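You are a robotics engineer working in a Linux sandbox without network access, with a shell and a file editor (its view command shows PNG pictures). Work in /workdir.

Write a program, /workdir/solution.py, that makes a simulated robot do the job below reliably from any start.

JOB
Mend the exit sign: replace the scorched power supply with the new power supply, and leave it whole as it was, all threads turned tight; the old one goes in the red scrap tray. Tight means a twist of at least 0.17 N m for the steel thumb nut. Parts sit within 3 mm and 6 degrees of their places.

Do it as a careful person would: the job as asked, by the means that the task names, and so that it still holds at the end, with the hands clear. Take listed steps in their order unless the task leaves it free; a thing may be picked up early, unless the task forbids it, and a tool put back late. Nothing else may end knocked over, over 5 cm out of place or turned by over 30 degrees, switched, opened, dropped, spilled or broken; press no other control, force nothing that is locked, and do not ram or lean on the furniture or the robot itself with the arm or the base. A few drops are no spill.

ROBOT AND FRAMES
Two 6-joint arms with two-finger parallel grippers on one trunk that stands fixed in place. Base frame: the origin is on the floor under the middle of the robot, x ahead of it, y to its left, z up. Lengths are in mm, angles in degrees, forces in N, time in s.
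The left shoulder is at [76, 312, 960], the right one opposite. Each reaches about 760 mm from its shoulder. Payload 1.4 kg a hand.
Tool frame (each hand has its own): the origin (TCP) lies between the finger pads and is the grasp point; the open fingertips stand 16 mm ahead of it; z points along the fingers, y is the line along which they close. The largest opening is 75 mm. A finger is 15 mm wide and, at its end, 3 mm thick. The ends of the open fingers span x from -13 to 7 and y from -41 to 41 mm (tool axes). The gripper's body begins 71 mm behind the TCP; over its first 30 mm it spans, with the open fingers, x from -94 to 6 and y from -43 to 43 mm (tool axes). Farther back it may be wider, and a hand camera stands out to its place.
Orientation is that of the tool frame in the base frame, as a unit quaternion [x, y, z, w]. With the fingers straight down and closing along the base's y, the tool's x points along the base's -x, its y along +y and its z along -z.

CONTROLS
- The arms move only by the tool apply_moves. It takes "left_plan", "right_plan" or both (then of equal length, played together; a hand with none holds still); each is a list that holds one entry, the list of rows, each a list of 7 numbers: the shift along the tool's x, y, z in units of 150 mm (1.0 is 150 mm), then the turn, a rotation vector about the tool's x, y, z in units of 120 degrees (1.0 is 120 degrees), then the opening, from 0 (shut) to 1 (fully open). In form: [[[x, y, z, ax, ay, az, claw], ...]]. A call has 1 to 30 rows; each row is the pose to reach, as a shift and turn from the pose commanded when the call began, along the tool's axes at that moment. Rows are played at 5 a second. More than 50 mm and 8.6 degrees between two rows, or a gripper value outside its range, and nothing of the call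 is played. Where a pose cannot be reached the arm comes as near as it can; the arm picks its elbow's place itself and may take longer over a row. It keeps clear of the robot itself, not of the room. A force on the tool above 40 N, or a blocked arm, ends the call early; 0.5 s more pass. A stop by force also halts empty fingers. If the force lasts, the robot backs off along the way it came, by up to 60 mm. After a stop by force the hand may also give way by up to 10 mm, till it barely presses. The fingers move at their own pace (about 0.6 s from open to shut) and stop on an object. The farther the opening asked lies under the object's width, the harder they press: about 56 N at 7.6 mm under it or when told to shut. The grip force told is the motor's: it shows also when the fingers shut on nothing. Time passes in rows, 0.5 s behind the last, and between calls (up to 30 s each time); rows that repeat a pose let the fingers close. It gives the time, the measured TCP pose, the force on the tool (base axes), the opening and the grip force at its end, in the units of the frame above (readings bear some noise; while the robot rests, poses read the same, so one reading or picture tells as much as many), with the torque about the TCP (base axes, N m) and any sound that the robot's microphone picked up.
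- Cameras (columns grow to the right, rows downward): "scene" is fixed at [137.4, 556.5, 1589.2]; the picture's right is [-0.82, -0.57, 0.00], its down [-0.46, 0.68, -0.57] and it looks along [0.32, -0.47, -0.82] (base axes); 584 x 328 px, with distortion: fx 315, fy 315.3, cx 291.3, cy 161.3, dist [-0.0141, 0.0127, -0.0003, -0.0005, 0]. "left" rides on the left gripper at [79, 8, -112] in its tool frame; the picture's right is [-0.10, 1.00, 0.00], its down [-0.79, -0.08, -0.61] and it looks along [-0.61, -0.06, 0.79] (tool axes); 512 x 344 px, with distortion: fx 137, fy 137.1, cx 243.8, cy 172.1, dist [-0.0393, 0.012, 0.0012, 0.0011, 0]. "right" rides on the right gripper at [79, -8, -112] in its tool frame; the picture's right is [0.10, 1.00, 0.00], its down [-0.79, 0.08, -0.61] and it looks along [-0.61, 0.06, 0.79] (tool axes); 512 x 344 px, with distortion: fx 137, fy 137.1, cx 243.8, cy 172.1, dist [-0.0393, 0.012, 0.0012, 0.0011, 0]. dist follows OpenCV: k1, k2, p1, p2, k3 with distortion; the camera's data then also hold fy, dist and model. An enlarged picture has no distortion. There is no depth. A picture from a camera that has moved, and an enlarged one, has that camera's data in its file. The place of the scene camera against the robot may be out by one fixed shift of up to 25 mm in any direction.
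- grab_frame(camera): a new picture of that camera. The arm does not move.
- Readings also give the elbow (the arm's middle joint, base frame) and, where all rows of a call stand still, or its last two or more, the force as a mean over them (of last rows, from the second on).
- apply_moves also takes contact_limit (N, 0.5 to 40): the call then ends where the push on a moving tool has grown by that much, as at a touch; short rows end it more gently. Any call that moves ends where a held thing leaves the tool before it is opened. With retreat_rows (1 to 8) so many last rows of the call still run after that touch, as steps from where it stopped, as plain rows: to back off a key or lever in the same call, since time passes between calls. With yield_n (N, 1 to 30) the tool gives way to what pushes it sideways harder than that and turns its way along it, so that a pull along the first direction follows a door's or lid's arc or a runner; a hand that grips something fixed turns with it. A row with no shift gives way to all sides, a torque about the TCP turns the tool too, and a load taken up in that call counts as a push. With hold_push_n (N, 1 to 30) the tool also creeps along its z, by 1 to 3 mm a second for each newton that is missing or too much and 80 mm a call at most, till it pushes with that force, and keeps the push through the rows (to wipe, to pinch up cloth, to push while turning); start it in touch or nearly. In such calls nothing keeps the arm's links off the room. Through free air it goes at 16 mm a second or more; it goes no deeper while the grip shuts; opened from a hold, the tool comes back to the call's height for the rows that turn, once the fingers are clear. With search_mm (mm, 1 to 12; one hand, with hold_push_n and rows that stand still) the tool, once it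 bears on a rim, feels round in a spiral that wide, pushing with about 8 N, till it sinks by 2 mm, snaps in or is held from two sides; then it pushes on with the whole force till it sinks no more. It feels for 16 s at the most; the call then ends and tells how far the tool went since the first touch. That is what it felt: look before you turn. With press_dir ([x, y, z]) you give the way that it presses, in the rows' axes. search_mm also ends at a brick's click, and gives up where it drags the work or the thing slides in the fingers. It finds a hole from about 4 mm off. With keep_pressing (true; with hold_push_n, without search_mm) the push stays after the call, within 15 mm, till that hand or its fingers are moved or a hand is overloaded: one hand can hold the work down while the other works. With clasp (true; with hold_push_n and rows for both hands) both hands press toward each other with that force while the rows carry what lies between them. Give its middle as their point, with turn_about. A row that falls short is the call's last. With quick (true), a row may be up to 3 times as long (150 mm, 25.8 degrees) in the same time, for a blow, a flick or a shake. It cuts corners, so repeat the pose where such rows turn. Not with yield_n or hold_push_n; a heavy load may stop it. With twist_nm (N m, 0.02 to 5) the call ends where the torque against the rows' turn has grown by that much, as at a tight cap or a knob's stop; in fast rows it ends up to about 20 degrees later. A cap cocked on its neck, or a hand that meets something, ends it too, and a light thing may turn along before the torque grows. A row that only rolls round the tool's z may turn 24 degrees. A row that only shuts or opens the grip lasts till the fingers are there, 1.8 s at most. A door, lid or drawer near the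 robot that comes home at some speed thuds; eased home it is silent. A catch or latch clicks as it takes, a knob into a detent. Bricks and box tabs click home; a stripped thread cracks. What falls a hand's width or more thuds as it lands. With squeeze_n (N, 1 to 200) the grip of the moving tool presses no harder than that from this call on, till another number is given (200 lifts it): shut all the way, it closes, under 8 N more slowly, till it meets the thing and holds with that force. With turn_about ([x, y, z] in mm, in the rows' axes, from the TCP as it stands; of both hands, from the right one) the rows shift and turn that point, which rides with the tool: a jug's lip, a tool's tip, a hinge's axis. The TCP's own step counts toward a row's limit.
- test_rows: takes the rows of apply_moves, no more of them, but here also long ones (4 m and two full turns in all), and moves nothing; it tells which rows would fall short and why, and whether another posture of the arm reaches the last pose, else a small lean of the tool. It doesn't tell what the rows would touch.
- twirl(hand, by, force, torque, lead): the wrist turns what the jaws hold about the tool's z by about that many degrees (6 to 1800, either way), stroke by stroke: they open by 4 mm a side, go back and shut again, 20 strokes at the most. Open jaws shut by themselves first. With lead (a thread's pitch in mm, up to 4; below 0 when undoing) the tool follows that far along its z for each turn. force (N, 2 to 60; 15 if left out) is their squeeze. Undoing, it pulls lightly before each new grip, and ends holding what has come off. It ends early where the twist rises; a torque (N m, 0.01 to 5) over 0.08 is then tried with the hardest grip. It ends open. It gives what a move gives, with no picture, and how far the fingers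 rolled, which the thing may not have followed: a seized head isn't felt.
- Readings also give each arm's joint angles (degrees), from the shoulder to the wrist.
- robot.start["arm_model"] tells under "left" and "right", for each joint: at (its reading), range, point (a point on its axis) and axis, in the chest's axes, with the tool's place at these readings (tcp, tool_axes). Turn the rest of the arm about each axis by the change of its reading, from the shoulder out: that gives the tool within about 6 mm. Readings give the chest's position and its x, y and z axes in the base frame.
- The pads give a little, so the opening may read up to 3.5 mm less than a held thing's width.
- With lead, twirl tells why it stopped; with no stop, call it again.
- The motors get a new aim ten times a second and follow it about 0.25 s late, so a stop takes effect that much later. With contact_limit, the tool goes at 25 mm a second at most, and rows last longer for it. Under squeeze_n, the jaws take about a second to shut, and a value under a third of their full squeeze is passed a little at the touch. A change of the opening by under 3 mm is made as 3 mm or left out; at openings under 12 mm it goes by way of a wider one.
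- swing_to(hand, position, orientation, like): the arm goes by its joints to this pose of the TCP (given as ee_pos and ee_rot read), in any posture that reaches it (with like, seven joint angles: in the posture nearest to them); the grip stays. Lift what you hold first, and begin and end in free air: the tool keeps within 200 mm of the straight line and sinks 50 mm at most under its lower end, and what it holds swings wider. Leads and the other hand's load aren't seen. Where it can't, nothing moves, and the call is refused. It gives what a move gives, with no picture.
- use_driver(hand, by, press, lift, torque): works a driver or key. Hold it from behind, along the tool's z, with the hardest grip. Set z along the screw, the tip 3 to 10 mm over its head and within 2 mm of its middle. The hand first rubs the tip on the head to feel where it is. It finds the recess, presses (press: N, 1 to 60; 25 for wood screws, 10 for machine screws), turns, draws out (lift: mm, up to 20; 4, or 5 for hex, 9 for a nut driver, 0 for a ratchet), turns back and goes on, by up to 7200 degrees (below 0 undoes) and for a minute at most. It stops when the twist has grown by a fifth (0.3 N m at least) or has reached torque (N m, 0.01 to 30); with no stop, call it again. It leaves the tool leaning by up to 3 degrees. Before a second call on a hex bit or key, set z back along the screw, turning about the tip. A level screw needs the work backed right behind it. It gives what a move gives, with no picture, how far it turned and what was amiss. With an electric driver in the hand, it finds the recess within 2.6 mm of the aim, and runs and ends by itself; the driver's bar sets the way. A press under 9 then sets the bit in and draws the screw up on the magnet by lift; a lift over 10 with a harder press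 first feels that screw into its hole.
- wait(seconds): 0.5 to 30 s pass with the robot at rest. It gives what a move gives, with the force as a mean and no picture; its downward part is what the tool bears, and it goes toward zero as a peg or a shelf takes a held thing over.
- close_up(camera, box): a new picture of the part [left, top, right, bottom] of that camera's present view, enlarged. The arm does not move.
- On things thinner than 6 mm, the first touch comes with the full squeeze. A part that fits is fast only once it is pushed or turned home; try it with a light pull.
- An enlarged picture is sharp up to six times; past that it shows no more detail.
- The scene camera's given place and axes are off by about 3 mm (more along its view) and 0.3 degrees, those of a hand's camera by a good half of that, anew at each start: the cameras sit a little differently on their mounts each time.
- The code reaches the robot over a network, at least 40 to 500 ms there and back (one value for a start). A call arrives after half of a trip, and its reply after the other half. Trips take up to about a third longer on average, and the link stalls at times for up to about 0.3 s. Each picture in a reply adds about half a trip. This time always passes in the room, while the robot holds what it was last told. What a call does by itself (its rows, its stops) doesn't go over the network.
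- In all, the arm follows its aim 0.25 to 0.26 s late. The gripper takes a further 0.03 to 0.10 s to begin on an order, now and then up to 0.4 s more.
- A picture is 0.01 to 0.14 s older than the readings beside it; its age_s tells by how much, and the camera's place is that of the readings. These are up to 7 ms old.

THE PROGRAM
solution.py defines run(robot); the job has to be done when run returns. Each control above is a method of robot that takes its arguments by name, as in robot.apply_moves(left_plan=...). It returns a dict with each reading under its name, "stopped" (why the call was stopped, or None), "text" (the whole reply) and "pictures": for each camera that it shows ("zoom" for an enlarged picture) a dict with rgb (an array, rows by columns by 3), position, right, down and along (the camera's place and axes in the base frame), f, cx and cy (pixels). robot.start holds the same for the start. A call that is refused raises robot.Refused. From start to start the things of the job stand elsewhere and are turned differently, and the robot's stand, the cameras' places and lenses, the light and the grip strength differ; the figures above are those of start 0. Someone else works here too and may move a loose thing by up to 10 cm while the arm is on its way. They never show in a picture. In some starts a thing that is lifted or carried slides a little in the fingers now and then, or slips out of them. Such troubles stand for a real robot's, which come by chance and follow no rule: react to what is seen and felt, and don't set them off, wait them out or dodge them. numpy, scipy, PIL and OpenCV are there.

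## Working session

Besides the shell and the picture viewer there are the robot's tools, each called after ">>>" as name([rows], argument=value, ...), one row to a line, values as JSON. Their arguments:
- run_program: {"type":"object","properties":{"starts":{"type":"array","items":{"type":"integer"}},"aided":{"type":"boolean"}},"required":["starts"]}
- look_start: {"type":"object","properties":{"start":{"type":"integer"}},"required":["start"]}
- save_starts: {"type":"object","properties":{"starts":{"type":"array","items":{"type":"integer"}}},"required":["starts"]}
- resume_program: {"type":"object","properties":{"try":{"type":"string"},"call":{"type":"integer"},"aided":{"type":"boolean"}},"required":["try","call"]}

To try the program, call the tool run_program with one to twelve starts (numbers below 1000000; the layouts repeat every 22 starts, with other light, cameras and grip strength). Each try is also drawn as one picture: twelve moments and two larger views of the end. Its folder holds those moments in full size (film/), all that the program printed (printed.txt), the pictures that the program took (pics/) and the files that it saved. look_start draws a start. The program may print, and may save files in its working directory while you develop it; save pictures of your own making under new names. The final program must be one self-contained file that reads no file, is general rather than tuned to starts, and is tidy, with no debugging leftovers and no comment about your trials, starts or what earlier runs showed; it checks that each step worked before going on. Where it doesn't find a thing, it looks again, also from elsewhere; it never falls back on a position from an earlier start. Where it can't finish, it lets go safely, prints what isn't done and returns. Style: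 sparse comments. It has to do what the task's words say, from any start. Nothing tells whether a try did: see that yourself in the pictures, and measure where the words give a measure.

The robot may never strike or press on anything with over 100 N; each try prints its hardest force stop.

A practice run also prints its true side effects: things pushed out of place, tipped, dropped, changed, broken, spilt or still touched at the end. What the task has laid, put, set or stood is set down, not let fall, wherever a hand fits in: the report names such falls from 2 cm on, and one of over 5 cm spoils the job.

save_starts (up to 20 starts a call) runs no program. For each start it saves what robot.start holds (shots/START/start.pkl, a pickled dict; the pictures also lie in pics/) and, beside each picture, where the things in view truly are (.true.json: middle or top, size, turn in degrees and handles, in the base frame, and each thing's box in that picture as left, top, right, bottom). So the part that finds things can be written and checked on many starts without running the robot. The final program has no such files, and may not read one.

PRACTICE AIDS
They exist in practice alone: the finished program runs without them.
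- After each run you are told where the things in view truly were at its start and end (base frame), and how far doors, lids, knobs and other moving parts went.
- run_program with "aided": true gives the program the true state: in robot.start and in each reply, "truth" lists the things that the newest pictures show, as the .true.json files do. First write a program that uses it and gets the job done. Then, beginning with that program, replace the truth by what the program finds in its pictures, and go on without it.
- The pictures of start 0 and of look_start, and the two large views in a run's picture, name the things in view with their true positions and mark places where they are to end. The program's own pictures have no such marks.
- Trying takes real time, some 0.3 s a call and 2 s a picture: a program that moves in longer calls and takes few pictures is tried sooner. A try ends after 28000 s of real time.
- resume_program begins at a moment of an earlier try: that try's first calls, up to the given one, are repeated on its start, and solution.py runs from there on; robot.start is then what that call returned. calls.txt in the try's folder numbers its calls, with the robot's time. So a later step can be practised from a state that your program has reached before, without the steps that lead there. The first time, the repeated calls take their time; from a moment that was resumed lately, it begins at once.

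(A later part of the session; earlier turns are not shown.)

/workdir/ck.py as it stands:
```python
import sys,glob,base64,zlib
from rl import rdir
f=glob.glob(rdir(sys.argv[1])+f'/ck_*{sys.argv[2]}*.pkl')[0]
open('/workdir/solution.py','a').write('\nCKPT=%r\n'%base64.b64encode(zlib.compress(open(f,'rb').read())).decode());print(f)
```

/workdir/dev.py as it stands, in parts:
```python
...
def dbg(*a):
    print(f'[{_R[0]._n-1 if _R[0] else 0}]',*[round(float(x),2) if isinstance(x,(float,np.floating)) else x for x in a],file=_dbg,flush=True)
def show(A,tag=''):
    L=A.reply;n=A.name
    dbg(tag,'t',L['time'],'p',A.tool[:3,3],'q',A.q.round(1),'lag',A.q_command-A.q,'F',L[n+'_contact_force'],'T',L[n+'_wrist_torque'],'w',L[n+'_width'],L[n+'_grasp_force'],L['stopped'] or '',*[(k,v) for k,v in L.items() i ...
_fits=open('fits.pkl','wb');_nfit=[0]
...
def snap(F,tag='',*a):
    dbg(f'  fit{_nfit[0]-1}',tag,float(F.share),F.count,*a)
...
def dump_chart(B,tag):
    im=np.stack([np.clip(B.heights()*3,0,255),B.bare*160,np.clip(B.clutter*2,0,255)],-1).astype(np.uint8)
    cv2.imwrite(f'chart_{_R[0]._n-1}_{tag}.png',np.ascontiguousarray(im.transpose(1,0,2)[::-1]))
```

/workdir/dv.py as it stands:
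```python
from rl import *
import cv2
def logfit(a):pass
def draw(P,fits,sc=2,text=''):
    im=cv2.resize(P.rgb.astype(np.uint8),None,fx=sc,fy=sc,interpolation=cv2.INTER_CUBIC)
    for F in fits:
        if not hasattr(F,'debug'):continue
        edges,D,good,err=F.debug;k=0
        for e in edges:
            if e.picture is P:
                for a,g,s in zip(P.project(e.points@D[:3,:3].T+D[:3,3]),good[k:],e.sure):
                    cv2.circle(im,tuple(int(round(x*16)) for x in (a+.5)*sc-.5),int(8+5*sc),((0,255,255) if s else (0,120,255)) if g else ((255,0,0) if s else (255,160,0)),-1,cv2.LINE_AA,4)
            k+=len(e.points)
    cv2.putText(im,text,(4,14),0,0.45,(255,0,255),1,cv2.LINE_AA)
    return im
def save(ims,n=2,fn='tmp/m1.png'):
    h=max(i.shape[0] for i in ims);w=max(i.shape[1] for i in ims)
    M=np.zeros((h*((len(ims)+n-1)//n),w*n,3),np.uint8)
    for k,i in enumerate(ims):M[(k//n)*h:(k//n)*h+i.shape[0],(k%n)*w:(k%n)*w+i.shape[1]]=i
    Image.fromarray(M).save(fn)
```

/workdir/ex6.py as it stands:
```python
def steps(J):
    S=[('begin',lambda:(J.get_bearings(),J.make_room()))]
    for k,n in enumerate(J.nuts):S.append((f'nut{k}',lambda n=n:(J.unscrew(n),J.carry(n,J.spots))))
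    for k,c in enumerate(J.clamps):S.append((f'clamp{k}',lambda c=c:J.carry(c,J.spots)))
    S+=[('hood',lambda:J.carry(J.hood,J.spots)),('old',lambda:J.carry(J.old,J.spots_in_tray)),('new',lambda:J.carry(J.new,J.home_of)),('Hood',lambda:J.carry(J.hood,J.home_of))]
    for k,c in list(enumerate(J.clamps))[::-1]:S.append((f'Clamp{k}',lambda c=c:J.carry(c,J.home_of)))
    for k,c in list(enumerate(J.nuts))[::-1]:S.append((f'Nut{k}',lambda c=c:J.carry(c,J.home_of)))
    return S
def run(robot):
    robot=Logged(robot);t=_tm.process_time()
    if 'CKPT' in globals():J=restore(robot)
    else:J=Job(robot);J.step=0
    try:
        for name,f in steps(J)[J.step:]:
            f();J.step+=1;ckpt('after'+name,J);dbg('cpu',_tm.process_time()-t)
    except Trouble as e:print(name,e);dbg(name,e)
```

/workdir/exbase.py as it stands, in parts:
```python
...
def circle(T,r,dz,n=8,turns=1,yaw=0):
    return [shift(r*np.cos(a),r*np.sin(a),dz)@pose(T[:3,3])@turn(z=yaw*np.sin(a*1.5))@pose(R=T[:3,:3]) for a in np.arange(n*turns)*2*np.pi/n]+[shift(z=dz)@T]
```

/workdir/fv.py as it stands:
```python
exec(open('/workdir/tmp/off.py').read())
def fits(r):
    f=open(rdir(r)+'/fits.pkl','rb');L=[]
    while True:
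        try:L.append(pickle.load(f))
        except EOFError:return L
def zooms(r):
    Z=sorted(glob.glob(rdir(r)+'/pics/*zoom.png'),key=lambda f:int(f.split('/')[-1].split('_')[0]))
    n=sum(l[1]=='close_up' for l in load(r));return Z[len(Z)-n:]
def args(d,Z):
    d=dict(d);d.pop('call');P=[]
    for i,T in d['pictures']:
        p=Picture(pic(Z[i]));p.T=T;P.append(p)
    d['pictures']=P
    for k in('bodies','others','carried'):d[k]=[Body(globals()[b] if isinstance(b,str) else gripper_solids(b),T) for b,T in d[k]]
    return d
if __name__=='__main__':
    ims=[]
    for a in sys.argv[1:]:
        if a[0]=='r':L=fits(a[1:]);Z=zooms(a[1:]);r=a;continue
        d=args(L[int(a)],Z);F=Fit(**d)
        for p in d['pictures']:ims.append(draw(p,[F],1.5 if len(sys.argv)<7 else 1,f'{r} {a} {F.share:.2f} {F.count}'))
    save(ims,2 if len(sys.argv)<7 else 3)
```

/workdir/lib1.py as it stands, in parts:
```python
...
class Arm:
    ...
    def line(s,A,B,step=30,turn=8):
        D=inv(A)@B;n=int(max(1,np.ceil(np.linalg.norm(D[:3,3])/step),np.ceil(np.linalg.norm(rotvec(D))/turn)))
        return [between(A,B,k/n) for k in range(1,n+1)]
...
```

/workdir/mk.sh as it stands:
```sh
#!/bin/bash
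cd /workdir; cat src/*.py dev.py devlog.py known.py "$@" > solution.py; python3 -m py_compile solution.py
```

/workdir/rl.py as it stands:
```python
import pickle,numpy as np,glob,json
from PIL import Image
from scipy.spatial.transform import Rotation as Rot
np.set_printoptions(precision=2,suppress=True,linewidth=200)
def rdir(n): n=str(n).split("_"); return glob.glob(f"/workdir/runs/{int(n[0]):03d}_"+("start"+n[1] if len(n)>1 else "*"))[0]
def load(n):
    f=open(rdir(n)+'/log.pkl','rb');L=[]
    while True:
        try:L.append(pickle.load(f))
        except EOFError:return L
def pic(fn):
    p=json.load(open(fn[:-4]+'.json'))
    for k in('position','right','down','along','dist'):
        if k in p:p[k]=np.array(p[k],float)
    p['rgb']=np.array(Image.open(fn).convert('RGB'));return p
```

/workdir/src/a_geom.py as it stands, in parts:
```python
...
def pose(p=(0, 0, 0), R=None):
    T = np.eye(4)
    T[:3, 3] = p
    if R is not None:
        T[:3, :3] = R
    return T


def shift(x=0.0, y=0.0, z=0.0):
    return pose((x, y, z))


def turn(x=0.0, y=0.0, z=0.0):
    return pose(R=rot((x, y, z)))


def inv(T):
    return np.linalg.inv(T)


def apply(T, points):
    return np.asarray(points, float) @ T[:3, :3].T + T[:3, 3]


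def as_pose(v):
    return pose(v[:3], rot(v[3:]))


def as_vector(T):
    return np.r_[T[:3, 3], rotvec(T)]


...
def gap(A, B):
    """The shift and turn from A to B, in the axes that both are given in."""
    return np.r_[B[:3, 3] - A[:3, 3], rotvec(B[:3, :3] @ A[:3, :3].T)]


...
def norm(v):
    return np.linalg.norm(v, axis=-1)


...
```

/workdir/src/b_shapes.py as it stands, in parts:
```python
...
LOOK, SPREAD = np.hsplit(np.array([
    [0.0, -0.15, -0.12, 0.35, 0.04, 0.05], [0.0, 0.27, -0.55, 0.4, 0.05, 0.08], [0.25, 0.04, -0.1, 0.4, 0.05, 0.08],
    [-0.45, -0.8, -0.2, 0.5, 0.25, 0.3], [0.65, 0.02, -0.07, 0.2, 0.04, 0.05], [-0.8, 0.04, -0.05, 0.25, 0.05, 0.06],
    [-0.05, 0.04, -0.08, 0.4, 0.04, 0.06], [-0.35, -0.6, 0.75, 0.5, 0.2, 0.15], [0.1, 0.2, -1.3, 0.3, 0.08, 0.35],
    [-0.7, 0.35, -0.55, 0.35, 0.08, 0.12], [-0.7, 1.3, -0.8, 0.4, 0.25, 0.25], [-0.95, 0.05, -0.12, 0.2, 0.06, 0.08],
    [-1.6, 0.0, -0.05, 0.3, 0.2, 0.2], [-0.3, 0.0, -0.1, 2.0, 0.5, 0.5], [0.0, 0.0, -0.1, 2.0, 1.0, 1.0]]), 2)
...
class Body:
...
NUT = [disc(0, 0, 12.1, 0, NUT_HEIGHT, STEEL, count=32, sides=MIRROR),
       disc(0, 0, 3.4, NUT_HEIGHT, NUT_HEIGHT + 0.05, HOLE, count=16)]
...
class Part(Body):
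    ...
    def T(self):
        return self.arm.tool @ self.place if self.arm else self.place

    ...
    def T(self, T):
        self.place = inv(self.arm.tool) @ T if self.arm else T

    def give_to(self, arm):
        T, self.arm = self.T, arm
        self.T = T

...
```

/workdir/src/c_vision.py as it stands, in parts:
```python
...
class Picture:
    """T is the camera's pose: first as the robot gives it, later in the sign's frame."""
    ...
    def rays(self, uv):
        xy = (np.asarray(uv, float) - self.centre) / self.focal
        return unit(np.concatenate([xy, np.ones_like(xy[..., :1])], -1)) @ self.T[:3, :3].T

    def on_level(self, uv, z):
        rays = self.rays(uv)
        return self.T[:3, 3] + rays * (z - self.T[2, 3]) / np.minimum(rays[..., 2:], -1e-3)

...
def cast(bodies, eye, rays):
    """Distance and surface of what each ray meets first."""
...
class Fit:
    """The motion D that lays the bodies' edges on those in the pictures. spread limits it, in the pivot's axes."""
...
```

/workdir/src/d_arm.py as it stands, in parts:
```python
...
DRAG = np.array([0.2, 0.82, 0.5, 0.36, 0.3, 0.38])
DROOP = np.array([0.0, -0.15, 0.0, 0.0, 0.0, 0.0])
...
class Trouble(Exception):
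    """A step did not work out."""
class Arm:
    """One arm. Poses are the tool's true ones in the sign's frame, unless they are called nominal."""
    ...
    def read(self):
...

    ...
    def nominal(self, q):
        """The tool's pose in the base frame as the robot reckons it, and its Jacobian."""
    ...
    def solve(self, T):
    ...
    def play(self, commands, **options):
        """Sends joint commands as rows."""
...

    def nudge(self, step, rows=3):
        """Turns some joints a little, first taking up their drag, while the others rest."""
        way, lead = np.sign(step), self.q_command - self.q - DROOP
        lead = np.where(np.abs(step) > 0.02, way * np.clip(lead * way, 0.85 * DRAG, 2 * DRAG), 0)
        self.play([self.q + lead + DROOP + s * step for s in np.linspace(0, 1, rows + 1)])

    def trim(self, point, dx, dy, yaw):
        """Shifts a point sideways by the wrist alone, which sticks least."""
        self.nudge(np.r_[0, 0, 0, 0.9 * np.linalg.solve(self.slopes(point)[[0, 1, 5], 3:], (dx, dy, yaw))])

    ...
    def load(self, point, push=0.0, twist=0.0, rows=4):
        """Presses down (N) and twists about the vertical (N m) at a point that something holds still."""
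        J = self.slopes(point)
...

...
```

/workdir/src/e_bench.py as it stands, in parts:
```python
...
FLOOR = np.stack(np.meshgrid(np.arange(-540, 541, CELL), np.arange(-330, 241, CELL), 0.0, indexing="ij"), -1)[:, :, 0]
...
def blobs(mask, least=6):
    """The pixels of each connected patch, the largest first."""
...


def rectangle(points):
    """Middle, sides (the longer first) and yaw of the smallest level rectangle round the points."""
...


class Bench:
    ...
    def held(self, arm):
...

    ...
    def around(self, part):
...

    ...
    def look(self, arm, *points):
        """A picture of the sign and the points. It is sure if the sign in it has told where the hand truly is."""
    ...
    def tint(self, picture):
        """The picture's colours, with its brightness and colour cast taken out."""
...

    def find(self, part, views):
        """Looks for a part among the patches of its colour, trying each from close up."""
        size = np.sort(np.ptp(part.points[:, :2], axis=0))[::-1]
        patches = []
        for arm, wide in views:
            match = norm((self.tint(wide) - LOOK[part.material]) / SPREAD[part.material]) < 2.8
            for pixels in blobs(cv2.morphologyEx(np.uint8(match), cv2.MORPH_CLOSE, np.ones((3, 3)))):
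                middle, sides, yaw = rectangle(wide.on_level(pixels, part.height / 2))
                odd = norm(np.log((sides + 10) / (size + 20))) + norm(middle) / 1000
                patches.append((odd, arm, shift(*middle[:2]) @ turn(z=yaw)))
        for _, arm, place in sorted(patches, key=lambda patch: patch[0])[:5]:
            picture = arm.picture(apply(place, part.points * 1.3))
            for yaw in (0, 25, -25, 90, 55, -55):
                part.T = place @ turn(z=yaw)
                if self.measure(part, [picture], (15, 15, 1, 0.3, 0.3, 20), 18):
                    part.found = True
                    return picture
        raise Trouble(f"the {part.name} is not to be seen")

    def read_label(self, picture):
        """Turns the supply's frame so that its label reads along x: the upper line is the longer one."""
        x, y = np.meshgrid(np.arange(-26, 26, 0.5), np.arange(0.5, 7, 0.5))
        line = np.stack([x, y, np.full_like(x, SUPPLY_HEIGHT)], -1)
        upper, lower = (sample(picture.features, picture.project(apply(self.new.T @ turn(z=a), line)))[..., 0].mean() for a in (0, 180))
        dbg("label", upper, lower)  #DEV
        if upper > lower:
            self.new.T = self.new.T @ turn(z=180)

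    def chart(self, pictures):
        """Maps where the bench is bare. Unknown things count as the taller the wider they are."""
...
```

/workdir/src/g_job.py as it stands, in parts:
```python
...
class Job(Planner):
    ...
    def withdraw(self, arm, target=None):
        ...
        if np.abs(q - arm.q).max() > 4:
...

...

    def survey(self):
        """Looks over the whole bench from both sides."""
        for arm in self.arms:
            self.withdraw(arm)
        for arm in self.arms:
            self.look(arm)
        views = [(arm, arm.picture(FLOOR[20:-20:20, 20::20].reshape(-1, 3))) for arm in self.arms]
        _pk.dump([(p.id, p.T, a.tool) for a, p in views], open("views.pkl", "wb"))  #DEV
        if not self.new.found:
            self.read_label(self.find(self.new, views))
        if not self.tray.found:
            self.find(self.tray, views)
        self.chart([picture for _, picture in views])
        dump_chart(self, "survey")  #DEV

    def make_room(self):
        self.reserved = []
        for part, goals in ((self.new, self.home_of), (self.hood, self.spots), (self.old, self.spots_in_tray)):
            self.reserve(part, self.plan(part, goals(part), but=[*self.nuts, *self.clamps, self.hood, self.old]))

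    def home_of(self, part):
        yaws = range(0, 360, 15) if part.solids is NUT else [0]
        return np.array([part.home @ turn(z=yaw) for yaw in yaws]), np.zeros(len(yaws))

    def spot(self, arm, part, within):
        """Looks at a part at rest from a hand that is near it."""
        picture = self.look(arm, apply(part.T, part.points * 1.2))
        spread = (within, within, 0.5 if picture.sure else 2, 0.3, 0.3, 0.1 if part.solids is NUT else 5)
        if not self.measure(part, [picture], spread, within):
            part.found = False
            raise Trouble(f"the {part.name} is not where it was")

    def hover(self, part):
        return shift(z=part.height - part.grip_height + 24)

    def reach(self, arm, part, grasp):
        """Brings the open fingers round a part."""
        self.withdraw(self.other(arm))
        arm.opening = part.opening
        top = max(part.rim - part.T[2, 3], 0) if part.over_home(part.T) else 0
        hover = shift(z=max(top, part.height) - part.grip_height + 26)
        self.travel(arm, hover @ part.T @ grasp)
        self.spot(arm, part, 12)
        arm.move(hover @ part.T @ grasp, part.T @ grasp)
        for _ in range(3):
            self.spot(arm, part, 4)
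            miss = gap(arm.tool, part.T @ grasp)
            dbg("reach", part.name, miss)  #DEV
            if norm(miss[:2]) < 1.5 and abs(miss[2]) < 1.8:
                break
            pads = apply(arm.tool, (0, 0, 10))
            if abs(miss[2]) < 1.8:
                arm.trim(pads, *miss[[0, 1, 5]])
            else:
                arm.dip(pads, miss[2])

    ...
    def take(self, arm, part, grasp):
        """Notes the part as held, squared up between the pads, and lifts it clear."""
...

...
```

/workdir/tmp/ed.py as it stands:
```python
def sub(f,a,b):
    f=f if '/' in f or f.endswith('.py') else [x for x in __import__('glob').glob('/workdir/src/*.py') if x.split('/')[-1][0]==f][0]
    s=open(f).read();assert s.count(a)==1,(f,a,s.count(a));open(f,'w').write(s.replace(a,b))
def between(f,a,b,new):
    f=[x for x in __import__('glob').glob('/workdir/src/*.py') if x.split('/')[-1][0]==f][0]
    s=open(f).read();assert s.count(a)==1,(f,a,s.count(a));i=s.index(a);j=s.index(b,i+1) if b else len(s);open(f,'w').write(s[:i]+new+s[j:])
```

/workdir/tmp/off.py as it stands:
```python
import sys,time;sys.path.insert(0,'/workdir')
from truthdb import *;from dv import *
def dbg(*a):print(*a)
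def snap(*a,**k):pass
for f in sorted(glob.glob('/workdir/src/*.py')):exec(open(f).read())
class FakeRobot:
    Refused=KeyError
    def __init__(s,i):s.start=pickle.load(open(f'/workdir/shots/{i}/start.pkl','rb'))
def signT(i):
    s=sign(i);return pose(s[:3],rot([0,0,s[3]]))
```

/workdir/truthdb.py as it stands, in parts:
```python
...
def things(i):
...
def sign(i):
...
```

View /workdir/tmp/m1.png

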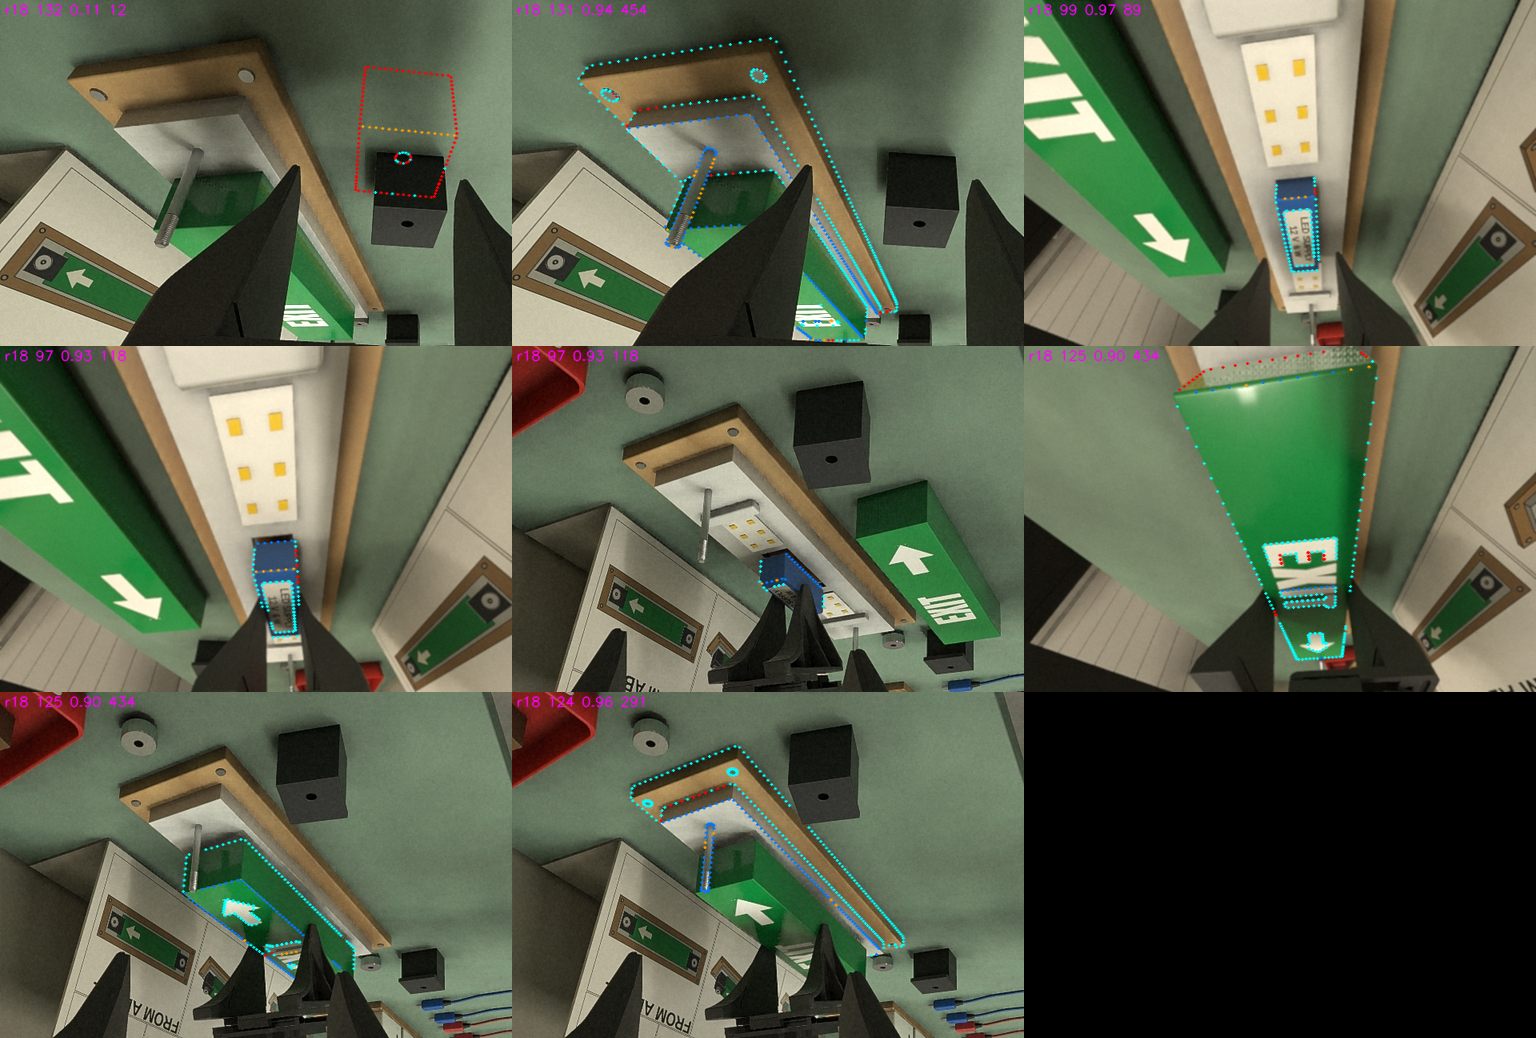

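```bash
cd /workdir && cat > tmp/jl.py <<'EOF'
exec(open('/workdir/tmp/off.py').read())
def joints(r,lo=0,hi=1e9):
    R=FakeRobot(int(rdir(r).split('start')[-1])%22);L=load(r);R.start.update({k:v for k,v in L[0][3].items() if k!='pictures'})
    A={n:Arm(R,n) for n in('left','right')};C={}
    for n,name,kw,d in L:
        if name=='swing_to':a=kw['hand'];C[a]=pose(kw['position'],Rot.from_quat(kw['orientation']).as_matrix());rows=0
        elif name=='apply_moves':
            a='left' if 'left_plan' in kw else 'right';row=np.array(kw[a+'_plan'][0][-1]);rows=len(kw[a+'_plan'][0]);C[a]=C[a]@as_pose(np.r_[row[:3]*150,row[3:6]*120])
        else:continue
        q0=A[a].q;c0=A[a].q_command;A[a].take(d);A[a].q_command=A[a].solve(C[a])
        if lo<=n<=hi:yield n,a,rows,A[a].q_command-c0,A[a].q-q0,A[a].q_command-A[a].q,d
if __name__=='__main__':
  np.set_printoptions(formatter={'float':lambda x:f'{x:5.2f}'})
  for lo,hi in zip(sys.argv[2::2],sys.argv[3::2]):
    for n,a,rows,dc,dq,lag,d in joints(sys.argv[1],int(lo),int(hi)):print(n,a[0],f'{rows:2d}','dc',dc.clip(-9,9),'dq',dq.clip(-9,9),'lag',lag)
EOF
python3 tmp/jl.py 18 19 24 121 128 238 245 282 312 321 355
```

```text
19 l 20 dc [ 3.78  9.00 -9.00 -9.00 -9.00 -9.00] dq [ 3.83  9.00 -9.00 -9.00 -9.00 -9.00] lag [ 0.16  0.52 -0.30 -0.36 -0.42 -0.55]
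21 l  7 dc [ 0.07  2.73  3.11 -4.32 -0.26 -0.04] dq [ 0.07  2.53  2.83 -4.59 -0.31 -0.51] lag [ 0.16  0.72 -0.01 -0.09 -0.37 -0.07]
23 l  3 dc [-0.16 -1.83  0.02  0.09  0.37  0.07] dq [ 0.01 -0.10 -0.09  0.21  0.12  0.00] lag [-0.01 -1.02  0.09 -0.21 -0.12 -0.00]
121 r 23 dc [ 9.00  9.00 -9.00 -2.79  7.11 -8.17] dq [ 9.00  9.00 -9.00 -3.48  6.89 -8.41] lag [ 0.24  1.14 -1.58  1.03  0.44 -0.09]
123 r  8 dc [ 1.25 -0.25  7.83 -7.36  0.18  2.06] dq [ 1.35  0.41  5.89 -5.82  0.40  1.59] lag [ 0.14  0.48  0.36 -0.51  0.23  0.37]
125 r  4 dc [-0.14 -1.63 -0.36  0.51 -0.23 -0.37] dq [-0.04 -0.07 -0.08  0.01 -0.01  0.02] lag [ 0.04 -1.07  0.08 -0.01  0.01 -0.02]
127 r  4 dc [-0.04 -0.31 -0.08  0.01 -0.01  0.02] dq [ 0.01 -0.06 -0.62  0.41  0.05 -0.04] lag [-0.01 -1.32  0.62 -0.41 -0.05  0.04]
238 r 23 dc [ 9.00  9.00 -9.00 -4.68  8.44 -5.53] dq [ 9.00  9.00 -9.00 -4.54  7.67 -4.71] lag [-0.09  0.65 -0.09  0.00  0.24 -0.38]
240 r 10 dc [-0.34  1.74  9.00 -9.00 -0.73  0.52] dq [-0.19  1.67  9.00 -9.00 -0.10  0.09] lag [-0.25  0.71 -0.10  0.04 -0.39  0.06]
242 r  4 dc [ 0.25 -1.82  0.10 -0.04  0.39 -0.06] dq [-0.03 -0.18  0.13 -0.07 -0.00  0.00] lag [ 0.03 -0.93 -0.13  0.07  0.00 -0.00]
244 r  4 dc [-0.03 -0.26  0.13 -0.07 -0.00  0.00] dq [ 0.00 -0.10 -0.01  0.18 -0.00 -0.00] lag [-0.00 -1.08  0.01 -0.18  0.00  0.00]
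282 l 23 dc [-9.00  9.00 -2.31 -9.00  9.00  9.00] dq [-9.00  9.00 -2.23 -9.00  9.00  9.00] lag [-0.30  0.67 -0.15 -0.21  0.03  0.18]
284 l  8 dc [-0.53  3.63  3.84 -6.61 -0.57 -1.14] dq [-0.71  3.58  3.52 -6.51 -0.37 -0.71] lag [-0.12  0.72  0.17 -0.32 -0.18 -0.24]
286 l  4 dc [ 0.12 -0.87 -0.17 -0.40 -0.38  0.61] dq [-0.01 -0.08  0.29 -0.90 -0.30  0.19] lag [ 0.01 -0.07 -0.29  0.18 -0.26  0.18]
288 l  4 dc [-0.01 -1.08  0.29 -0.18  0.26 -0.18] dq [-0.01 -0.30  0.12 -0.01 -0.00 -0.08] lag [ 0.01 -0.84 -0.12  0.01  0.00  0.08]
290 l  2 dc [ 0.00  0.00 -0.00  0.00  0.00  0.00] dq [ 0.02 -0.41  0.10  0.02 -0.01 -0.01] lag [-0.01 -0.43 -0.22 -0.01  0.01  0.09]
291 l  5 dc [-0.00 -2.26 -1.06  2.87 -0.00 -0.00] dq [ 0.15 -1.73 -0.75  2.67  0.08  0.10] lag [-0.16 -0.95 -0.54  0.19 -0.07 -0.01]
292 r  7 dc [-6.17 -0.96  2.73 -0.70 -9.00 -9.00] dq [-5.97 -0.87  2.62 -0.30 -9.00 -9.00] lag [-0.05 -0.50  0.58 -0.32 -0.44 -0.30]
293 l 30 dc [ 9.00  3.74 -9.00  9.00 -9.00 -9.00] dq [ 9.00  2.45 -9.00  9.00 -9.00 -9.00] lag [ 0.17  0.34 -0.33  0.06 -0.33 -0.55]
294 l 11 dc [ 5.52  5.50  4.91 -9.00 -5.33 -9.00] dq [ 5.42  5.00  4.73 -9.00 -5.51 -9.00] lag [ 0.27  0.84 -0.16 -0.18 -0.15 -0.20]
297 l  3 dc [-0.02  0.96 -0.81 -0.96 -0.40  0.77] dq [ 0.11  1.04 -0.27 -0.65 -0.01  0.28] lag [ 0.15  0.76 -0.70 -0.49 -0.54  0.30]
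300 l  4 dc [-0.15 -0.91  0.70 -0.62 -0.19  0.06] dq [-0.08 -0.07  0.27 -0.74 -0.30 -0.01] lag [ 0.08 -0.08 -0.27 -0.37 -0.43  0.36]
303 l  4 dc [-0.08 -0.07  0.27 -0.17  0.74 -0.73] dq [-0.04 -0.00 -0.04 -0.03  0.21 -0.09] lag [ 0.04 -0.15  0.04 -0.50  0.10 -0.28]
306 l  4 dc [-0.04 -0.00 -0.04 -0.09 -0.49 -0.15] dq [-0.03 -0.01 -0.00 -0.01 -0.18 -0.20] lag [ 0.03 -0.14  0.00 -0.59 -0.20 -0.24]
309 l  4 dc [-0.03 -0.01 -0.00 -0.09 -0.08  0.65] dq [ 0.06  0.02  0.01 -0.10  0.02  0.09] lag [-0.06 -0.17 -0.01 -0.59 -0.31  0.32]
312 l  7 dc [ 0.06  1.76  0.01  0.59  0.31 -0.32] dq [ 0.01  0.99 -0.15 -0.06  0.06  0.04] lag [-0.01  0.59  0.15  0.06 -0.06 -0.04]
321 l 12 dc [-3.84 -9.00  9.00 -9.00 -1.06 -4.13] dq [-3.33 -9.00  9.00 -9.00 -0.65 -3.50] lag [-0.52 -0.27 -0.11 -0.16 -0.38 -0.73]
323 l  8 dc [ 0.05  7.17  2.90 -8.64 -0.07  0.34] dq [-0.14  6.27  2.68 -8.70 -0.21 -0.00] lag [-0.32  0.63  0.12 -0.10 -0.24 -0.40]
325 l  4 dc [ 0.32 -0.78 -0.12 -0.56  0.91 -0.07] dq [ 0.22 -0.03  0.17 -0.78  0.62 -0.11] lag [-0.22 -0.12 -0.17  0.12  0.04 -0.36]
327 l  3 dc [ 0.22 -1.06  0.17 -0.12 -0.04  0.36] dq [ 0.03 -0.55 -0.05  0.07  0.09  0.01] lag [-0.03 -0.63  0.05 -0.07 -0.09 -0.01]
329 l  4 dc [ 0.03  0.48 -0.05  0.78 -0.24  0.02] dq [ 0.05  0.04  0.06  0.61  0.00  0.01] lag [-0.05 -0.19 -0.06  0.10 -0.32  0.00]
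330 l  2 dc [-0.00  0.00 -0.00 -0.00 -0.00 -0.00] dq [-0.01 -0.01 -0.00 -0.03 -0.08  0.09] lag [-0.04 -0.18 -0.05  0.13 -0.24 -0.09]
331 l  5 dc [-0.06 -2.97 -1.35  3.32 -0.01 -0.06] dq [-0.13 -2.26 -0.83  3.15 -0.06 -0.08] lag [ 0.03 -0.89 -0.57  0.30 -0.19 -0.07]
332 r  7 dc [-6.57 -2.60  3.74  0.49 -9.00 -9.00] dq [-6.32 -2.00  2.86  0.87 -9.00 -9.00] lag [ 0.02 -0.45  0.58 -0.38 -0.34  0.04]
333 l 21 dc [ 2.46  9.00 -9.00  9.00  0.73  2.84] dq [ 2.42  9.00 -9.00  9.00  0.52  2.76] lag [ 0.08  0.70 -0.18 -0.22  0.01  0.01]
336 l  3 dc [ 0.19  0.31  1.62 -2.25 -0.41 -0.57] dq [ 0.15  0.86  0.89 -1.79 -0.28 -0.18] lag [ 0.11  0.15  0.55 -0.69 -0.12 -0.38]
339 l  3 dc [-0.04 -1.34 -1.51  1.02  0.83 -0.06] dq [ 0.08 -0.06 -0.46  0.40  0.69 -0.20] lag [-0.01 -1.14 -0.51 -0.07  0.02 -0.24]
342 l  4 dc [ 0.01  0.99  0.51 -0.86 -0.00  0.76] dq [-0.00  0.03  0.30 -0.89  0.11  0.40] lag [ 0.00 -0.18 -0.30 -0.04 -0.10  0.12]
345 l  4 dc [-0.00  0.03  0.30 -0.39 -0.24 -0.58] dq [ 0.02  0.02  0.35 -0.30 -0.05 -0.18] lag [-0.02 -0.17 -0.35 -0.13 -0.29 -0.28]
348 l  3 dc [-0.30 -1.04 -0.78  1.33 -0.36 -0.13] dq [-0.20 -0.06 -0.38  0.79 -0.16 -0.21] lag [-0.12 -1.14 -0.76  0.41 -0.49 -0.20]
351 l  4 dc [ 0.12  0.99  0.76 -1.17 -0.05  0.69] dq [ 0.20 -0.02 -0.01 -0.30 -0.33  0.39] lag [-0.20 -0.13  0.01 -0.46 -0.22  0.10]
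354 l  4 dc [ 0.20 -0.02 -0.01 -0.22  0.97 -0.52] dq [ 0.06  0.01  0.01 -0.28  0.94 -0.28] lag [-0.06 -0.16 -0.01 -0.40 -0.18 -0.14]
355 l  6 dc [ 0.06  1.54  0.01  0.40  0.18  0.14] dq [-0.01  0.69  0.13 -0.39 -0.24 -0.01] lag [ 0.01  0.68 -0.13  0.39  0.24  0.01]
```

```bash
cd /workdir && cat > tmp/t6.py <<'EOF'
__name__='x';exec(open('/workdir/tmp/jl.py').read())
import matplotlib;matplotlib.use('Agg');import matplotlib.pyplot as plt
R=FakeRobot(3);A={n:Arm(R,n) for n in('left','right')}
D={'left':[],'right':[]}
for n,a,rows,dc,dq,lag,d in joints('18'):
    A[a].take(d);J=A[a].nominal(A[a].q)[1]
    tau=np.degrees(J[:3]).T@np.array(d[a+'_contact_force'])/1000+J[3:].T@np.array(d[a+'_wrist_torque'])
    D[a].append(np.r_[n,lag,-tau])
    if n in(121,123,125,127,336,339,342,345,348,351,354):print(n,lag,-tau)
fig,ax=plt.subplots(2,6,figsize=(18,6))
for i,a in enumerate(D):
    X=np.array(D[a])
    for j in range(6):ax[i,j].plot(X[:,1+j],X[:,7+j],'.',ms=3);ax[i,j].grid()
plt.tight_layout();plt.savefig('tmp/m1.png',dpi=80)
EOF
python3 tmp/t6.py
```

```text
Traceback (most recent call last):
  File "/workdir/tmp/t6.py", line 2, in <module>
    import matplotlib;matplotlib.use('Agg');import matplotlib.pyplot as plt
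    ^^^^^^^^^^^^^^^^^
ModuleNotFoundError: No module named 'matplotlib'
```

View /workdir/tmp/m1.png

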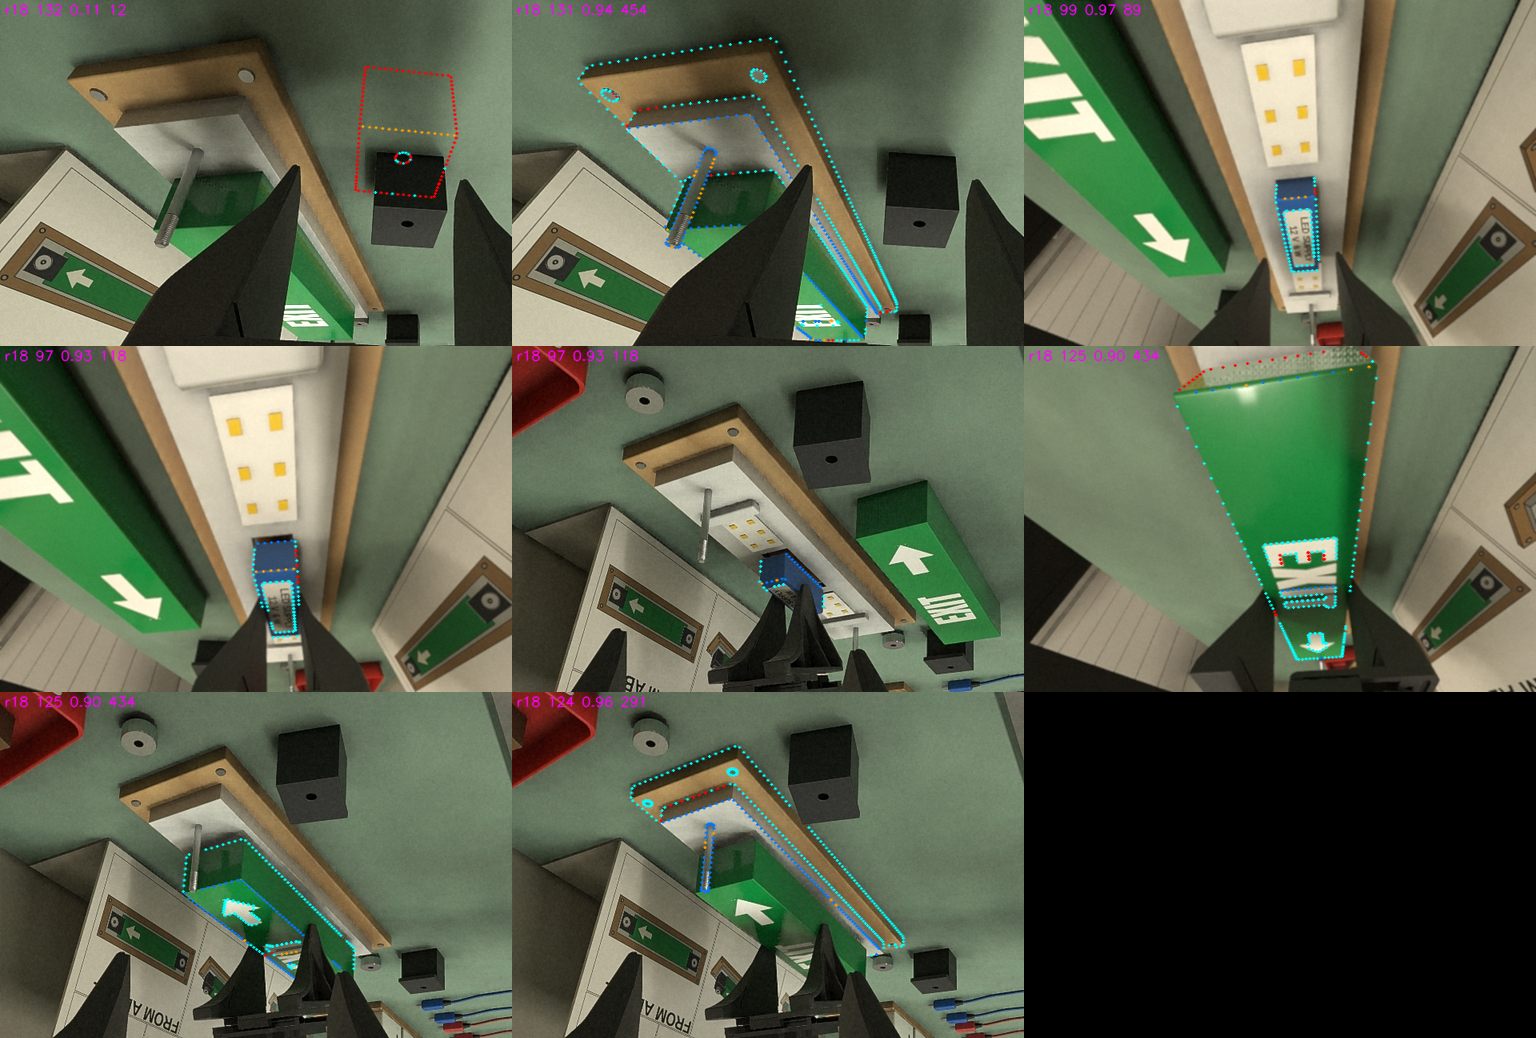

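```bash
cd /workdir && cat >> dv.py <<'EOF'
def plot(x,y,title='',size=260,line=False):
    im=np.full((size,size if not line else 2*size,3),255,np.uint8);h,w=im.shape[:2]
    f=lambda v,V,n:(10+(v-V.min())/(np.ptp(V)+1e-9)*(n-20))
    x,y=np.asarray(x),np.asarray(y);X=f(x,x,w).astype(int);Y=h-f(y,y,h).astype(int)
    cv2.line(im,(int(f(0,x,w)),0),(int(f(0,x,w)),h),(200,200,200));cv2.line(im,(0,h-int(f(0,y,h))),(w,h-int(f(0,y,h))),(200,200,200))
    for p in zip(X,Y):cv2.circle(im,tuple(map(int,p)),1,(0,0,200),-1)
    if line:cv2.polylines(im,[np.c_[X,Y].astype(np.int32)],False,(120,120,255))
    cv2.putText(im,f'{title} x{x.min():.2f}..{x.max():.2f} y{y.min():.2f}..{y.max():.2f}',(2,10),0,.36,(200,0,0));cv2.rectangle(im,(0,0),(w,h),(0,0,0));return im
EOF
sed -i '/matplotlib/d;/^fig/,$d' tmp/t6.py; cat >> tmp/t6.py <<'EOF'
save([plot(np.array(D[a])[:,1+j].clip(-2,2),np.array(D[a])[:,7+j].clip(-3,3),a[0]+str(j+1)) for a in D for j in range(6)],6)
EOF
python3 tmp/t6.py
```

```text
121 [ 0.24  1.14 -1.58  1.03  0.44 -0.09] [-0.33 -0.69 -1.38 -1.32  0.11 -0.22]
123 [ 0.14  0.48  0.36 -0.51  0.23  0.37] [ 0.14  0.12 -0.13 -0.23 -0.04  0.  ]
125 [ 0.04 -1.07  0.08 -0.01  0.01 -0.02] [-0.51  0.13  0.26  0.24  0.15  0.05]
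127 [-0.01 -1.32  0.62 -0.41 -0.05  0.04] [ 0.04  0.86  1.72  1.57 -0.01  0.25]
336 [ 0.11  0.15  0.55 -0.69 -0.12 -0.38] [ 0.11  0.09  0.11  0.04 -0.05 -0.04]
339 [-0.01 -1.14 -0.51 -0.07  0.02 -0.24] [ 0.22 -0.87 -0.78 -0.27 -0.08 -0.07]
342 [ 0.   -0.18 -0.3  -0.04 -0.1   0.12] [ 0.68  0.36  0.79  0.55 -0.22  0.09]
345 [-0.02 -0.17 -0.35 -0.13 -0.29 -0.28] [-0.04 -0.1  -0.18 -0.11 -0.03 -0.02]
348 [-0.12 -1.14 -0.76  0.41 -0.49 -0.2 ] [-0.25 -0.99 -0.64 -0.1   0.02 -0.  ]
351 [-0.2  -0.13  0.01 -0.46 -0.22  0.1 ] [-0.07 -0.66 -0.68 -0.32 -0.04 -0.  ]
354 [-0.06 -0.16 -0.01 -0.4  -0.18 -0.14] [ 0.39 -0.07  0.37  0.36 -0.14  0.07]
```

View /workdir/tmp/m1.png

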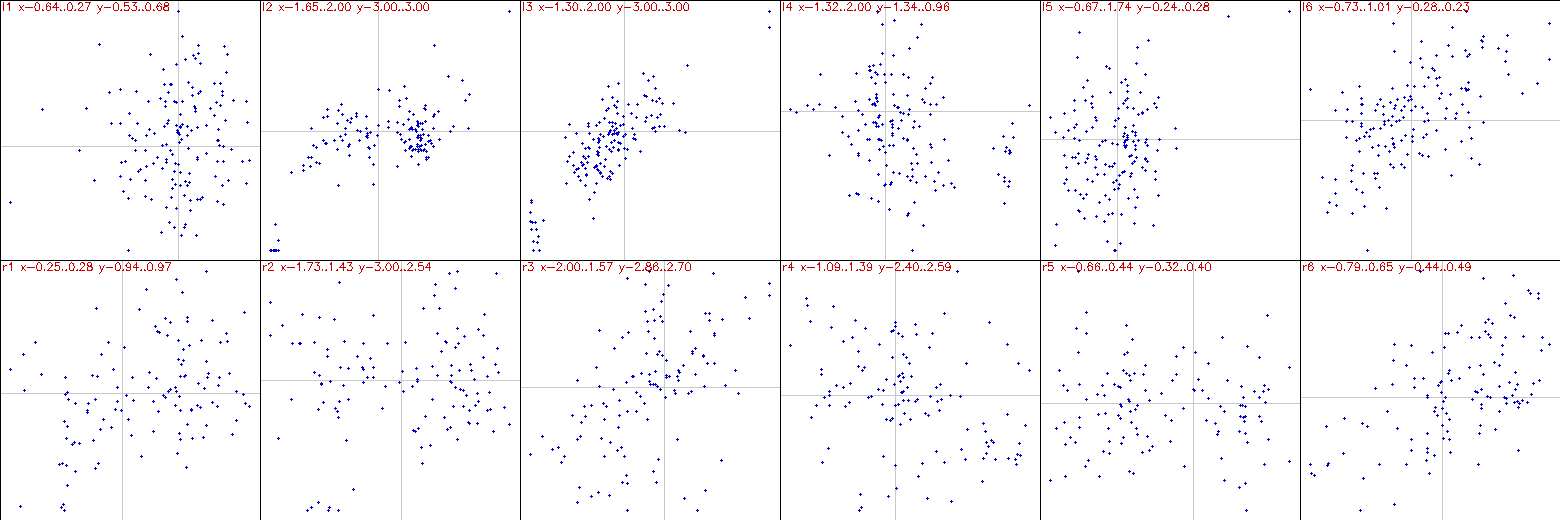

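```bash
cd /workdir && cat > tmp/t7.py <<'EOF'
import sys;sys.path.insert(0,'/workdir')
from fv import *
np.set_printoptions(formatter={'float':lambda x:f'{x:5.2f}'})
R=FakeRobot(3);A={n:Arm(R,n) for n in('left','right')};Z=zooms('18');k=0;E=[]
for n,name,kw,d in load('18'):
    if name=='close_up':
        a=A[kw['camera']];p=json.load(open(Z[k][:-4]+'.json'));k+=1;p['rgb']=np.zeros((4,4,3));T=Picture(p).T@inv(a.mount)
        g=gap(a.read(),T);E.append(g)
        if norm(g[:3])>.5:print(n,a.name,g,a.solve(T)-a.solve(a.read()))
        if n==20:print(d.keys(),d['text'][:300],p)
    elif 'left_width' in d:
        for a in A.values():a.take(d)
print(len(E),np.std(E,0))
EOF
python3 tmp/t7.py | cut -c1-900
```

```text
dict_keys(['stopped', 'text', '2.25 times; it has an f, cx and cy of its own', 'truth']) 2.25 times; it has an f, cx and cy of its own {'position': [464.0, 354.5, 938.9], 'right': [0.9991, 0.0086, 0.0421], 'down': [-0.031, -0.5337, 0.8451], 'along': [0.0297, -0.8457, -0.533], 'f': 308.0, 'cx': 272.8, 'cy': 269.3, 'age_s': 0.022, 'rgb': array([[[ 0.00,  0.00,  0.00],
        [ 0.00,  0.00,  0.00],
        [ 0.00,  0.00,  0.00],
        [ 0.00,  0.00,  0.00]],

       [[ 0.00,  0.00,  0.00],
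        [ 0.00,  0.00,  0.00],
        [ 0.00,  0.00,  0.00],
        [ 0.00,  0.00,  0.00]],

       [[ 0.00,  0.00,  0.00],
        [ 0.00,  0.00,  0.00],
        [ 0.00,  0.00,  0.00],
        [ 0.00,  0.00,  0.00]],

       [[ 0.00,  0.00,  0.00],
        [ 0.00,  0.00,  0.00],
        [ 0.00,  0.00,  0.00],
        [ 0.00,  0.00,  0.00]]])}
119 left [-0.29 -0.41  0.01 -0.08  0.14 -0.07] [ 0.03  0.06 -0.11  0.21 -0.06 -0.04]
128 right [ 0.39 -0.71 -0.27  0.14 -0.02 -0.11] [-0.13 -0.15  0.36 -0.30 -0.11  0.01]
228 left [-0.48  0.19 -0.71  0.09  0.22  0.03] [ 0.01  0.16 -0.10  0.17  0.07  0.04]
239 right [ 0.33  0.41  0.18  0.10 -0.13  0.04] [ 0.01 -0.07  0.12 -0.20 -0.03 -0.02]
267 left [-0.10 -0.00 -0.49  0.06  0.11  0.03] [ 0.02  0.14 -0.07  0.05  0.03  0.04]
287 left [ 0.54 -0.27 -0.09  0.12 -0.20 -0.03] [ 0.08 -0.06  0.16 -0.31  0.08  0.04]
304 left [-0.30 -0.26 -0.52  0.02  0.11  0.11] [ 0.04  0.08 -0.03  0.00  0.00  0.16]
80 [ 0.20  0.20  0.22  0.06  0.13  0.05]
```

```bash
cd /workdir && python3 - <<'EOF'
exec(open('/workdir/tmp/ed.py').read())
between('d',"    def nudge(self","    def trim(self",'''    def nudge(self, step, rows=3):
        """Turns some joints a little, first taking up their drag, while the others rest."""
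        way, lead = np.sign(step), self.q_command - self.q - DROOP
        moving = np.abs(step) > 0.03
        begin = np.where(moving, self.q + DROOP + way * np.clip(lead * way, DRAG, 2 * DRAG), self.q_command)
        self.play([begin + moving * step * min(k / rows, 1) for k in range(rows + 3)])

''')
between('e',"    def find(self","    def read_label(self",'''    def find(self, part, views):
        """Looks for a part among the unexplained patches of its colour, trying each from close up."""
        size = np.sort(np.ptp(part.points[:, :2], axis=0))[::-1]
        centred = shift(-(part.points[:, 0].min() + part.points[:, 0].max()) / 2)
        patches = []
        for arm, wide in views:
            match = norm((self.tint(wide) - LOOK[part.material]) / SPREAD[part.material]) < 2.8
            match[match] = np.isinf(cast(self.around(part)[1:], wide.T[:3, 3], wide.rays(np.argwhere(match)[:, ::-1]))[0])
            match = cv2.morphologyEx(np.uint8(match), cv2.MORPH_CLOSE, np.ones((3, 3)))
            for pixels in blobs(cv2.morphologyEx(match, cv2.MORPH_OPEN, np.ones((2, 2)))):
                middle, sides, yaw = rectangle(wide.on_level(pixels, part.height * 0.6))
                odd = norm(np.log(sides / (size + part.height / 2))) + norm(middle - part.T[:3, 3]) / 600
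                patches.append((odd, arm, shift(*middle[:2]) @ turn(z=yaw)))
        for _, arm, place in sorted(patches, key=lambda patch: patch[0])[:6]:
            picture = arm.picture(apply(place, part.points * 1.3))
            guesses = [place @ turn(z=yaw) @ centred for yaw in range(0, 30 if part.solids is NUT else 360, 30)]
            fits = [Fit([picture], [Body(part.solids, T)], T, (15, 15, 1, 0.3, 0.3, 20), 18, self.around(part)) for T in guesses]
            fit, T = max(zip(fits, guesses), key=lambda pair: pair[0].share * (pair[0].count > 12))
            snap(fit, "find " + part.name, as_vector(fit.D @ T), [round(float(f.share), 2) for f in fits])  #DEV
            if fit.share > 0.66 and fit.count > 12:
                part.T, part.found = fit.D @ T, True
                if part is self.new:
                    self.read_label(picture)
                return
        raise Trouble(f"the {part.name} is not to be seen")

''')
between('g',"    def survey(self","    def make_room(self",'''    def survey(self):
        """Looks over the whole bench from both sides, and for whatever is missing."""
        for arm in self.arms:
            if not self.held(arm):
                arm.opening = 75.0
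                self.withdraw(arm)
        for arm in self.arms:
            self.look(arm)
        views = [(arm, arm.picture(FLOOR[20:-20:20, 20::20].reshape(-1, 3))) for arm in self.arms]
        for part in self.parts:
            if not part.found:
                self.find(part, views)
        self.chart([picture for _, picture in views])
        dump_chart(self, "survey")  #DEV

    def recover(self):
        """Takes stock after a step has failed."""
        for arm in self.arms:
            for part in self.held(arm):
                if abs(arm.width + 1 - part.width) > 3:
                    part.give_to(None)
                    part.found = False
        if not all(part.found for part in self.parts):
            self.survey()

    def attempt(self, step):
        for _ in range(2):
            try:
                return step()
            except Trouble as trouble:
                dbg("TROUBLE", trouble)  #DEV
                self.recover()
        return step()

''')
sub('g',"if norm(miss[:2]) < 1.5 and abs(miss[2]) < 1.8:","if norm(miss[:2]) < 2.5 and abs(miss[2]) < 2.4:")
sub('g',"if abs(miss[2]) < 1.8:","if abs(miss[2]) < 2.4:")
sub('/workdir/ex6.py',"f();J.step","J.attempt(f);J.step")
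EOF
./mk.sh ex6.py; python3 ck.py 18 afterHood
```

```text
/workdir/runs/018_start3/ck_359_afterHood.pkl
```

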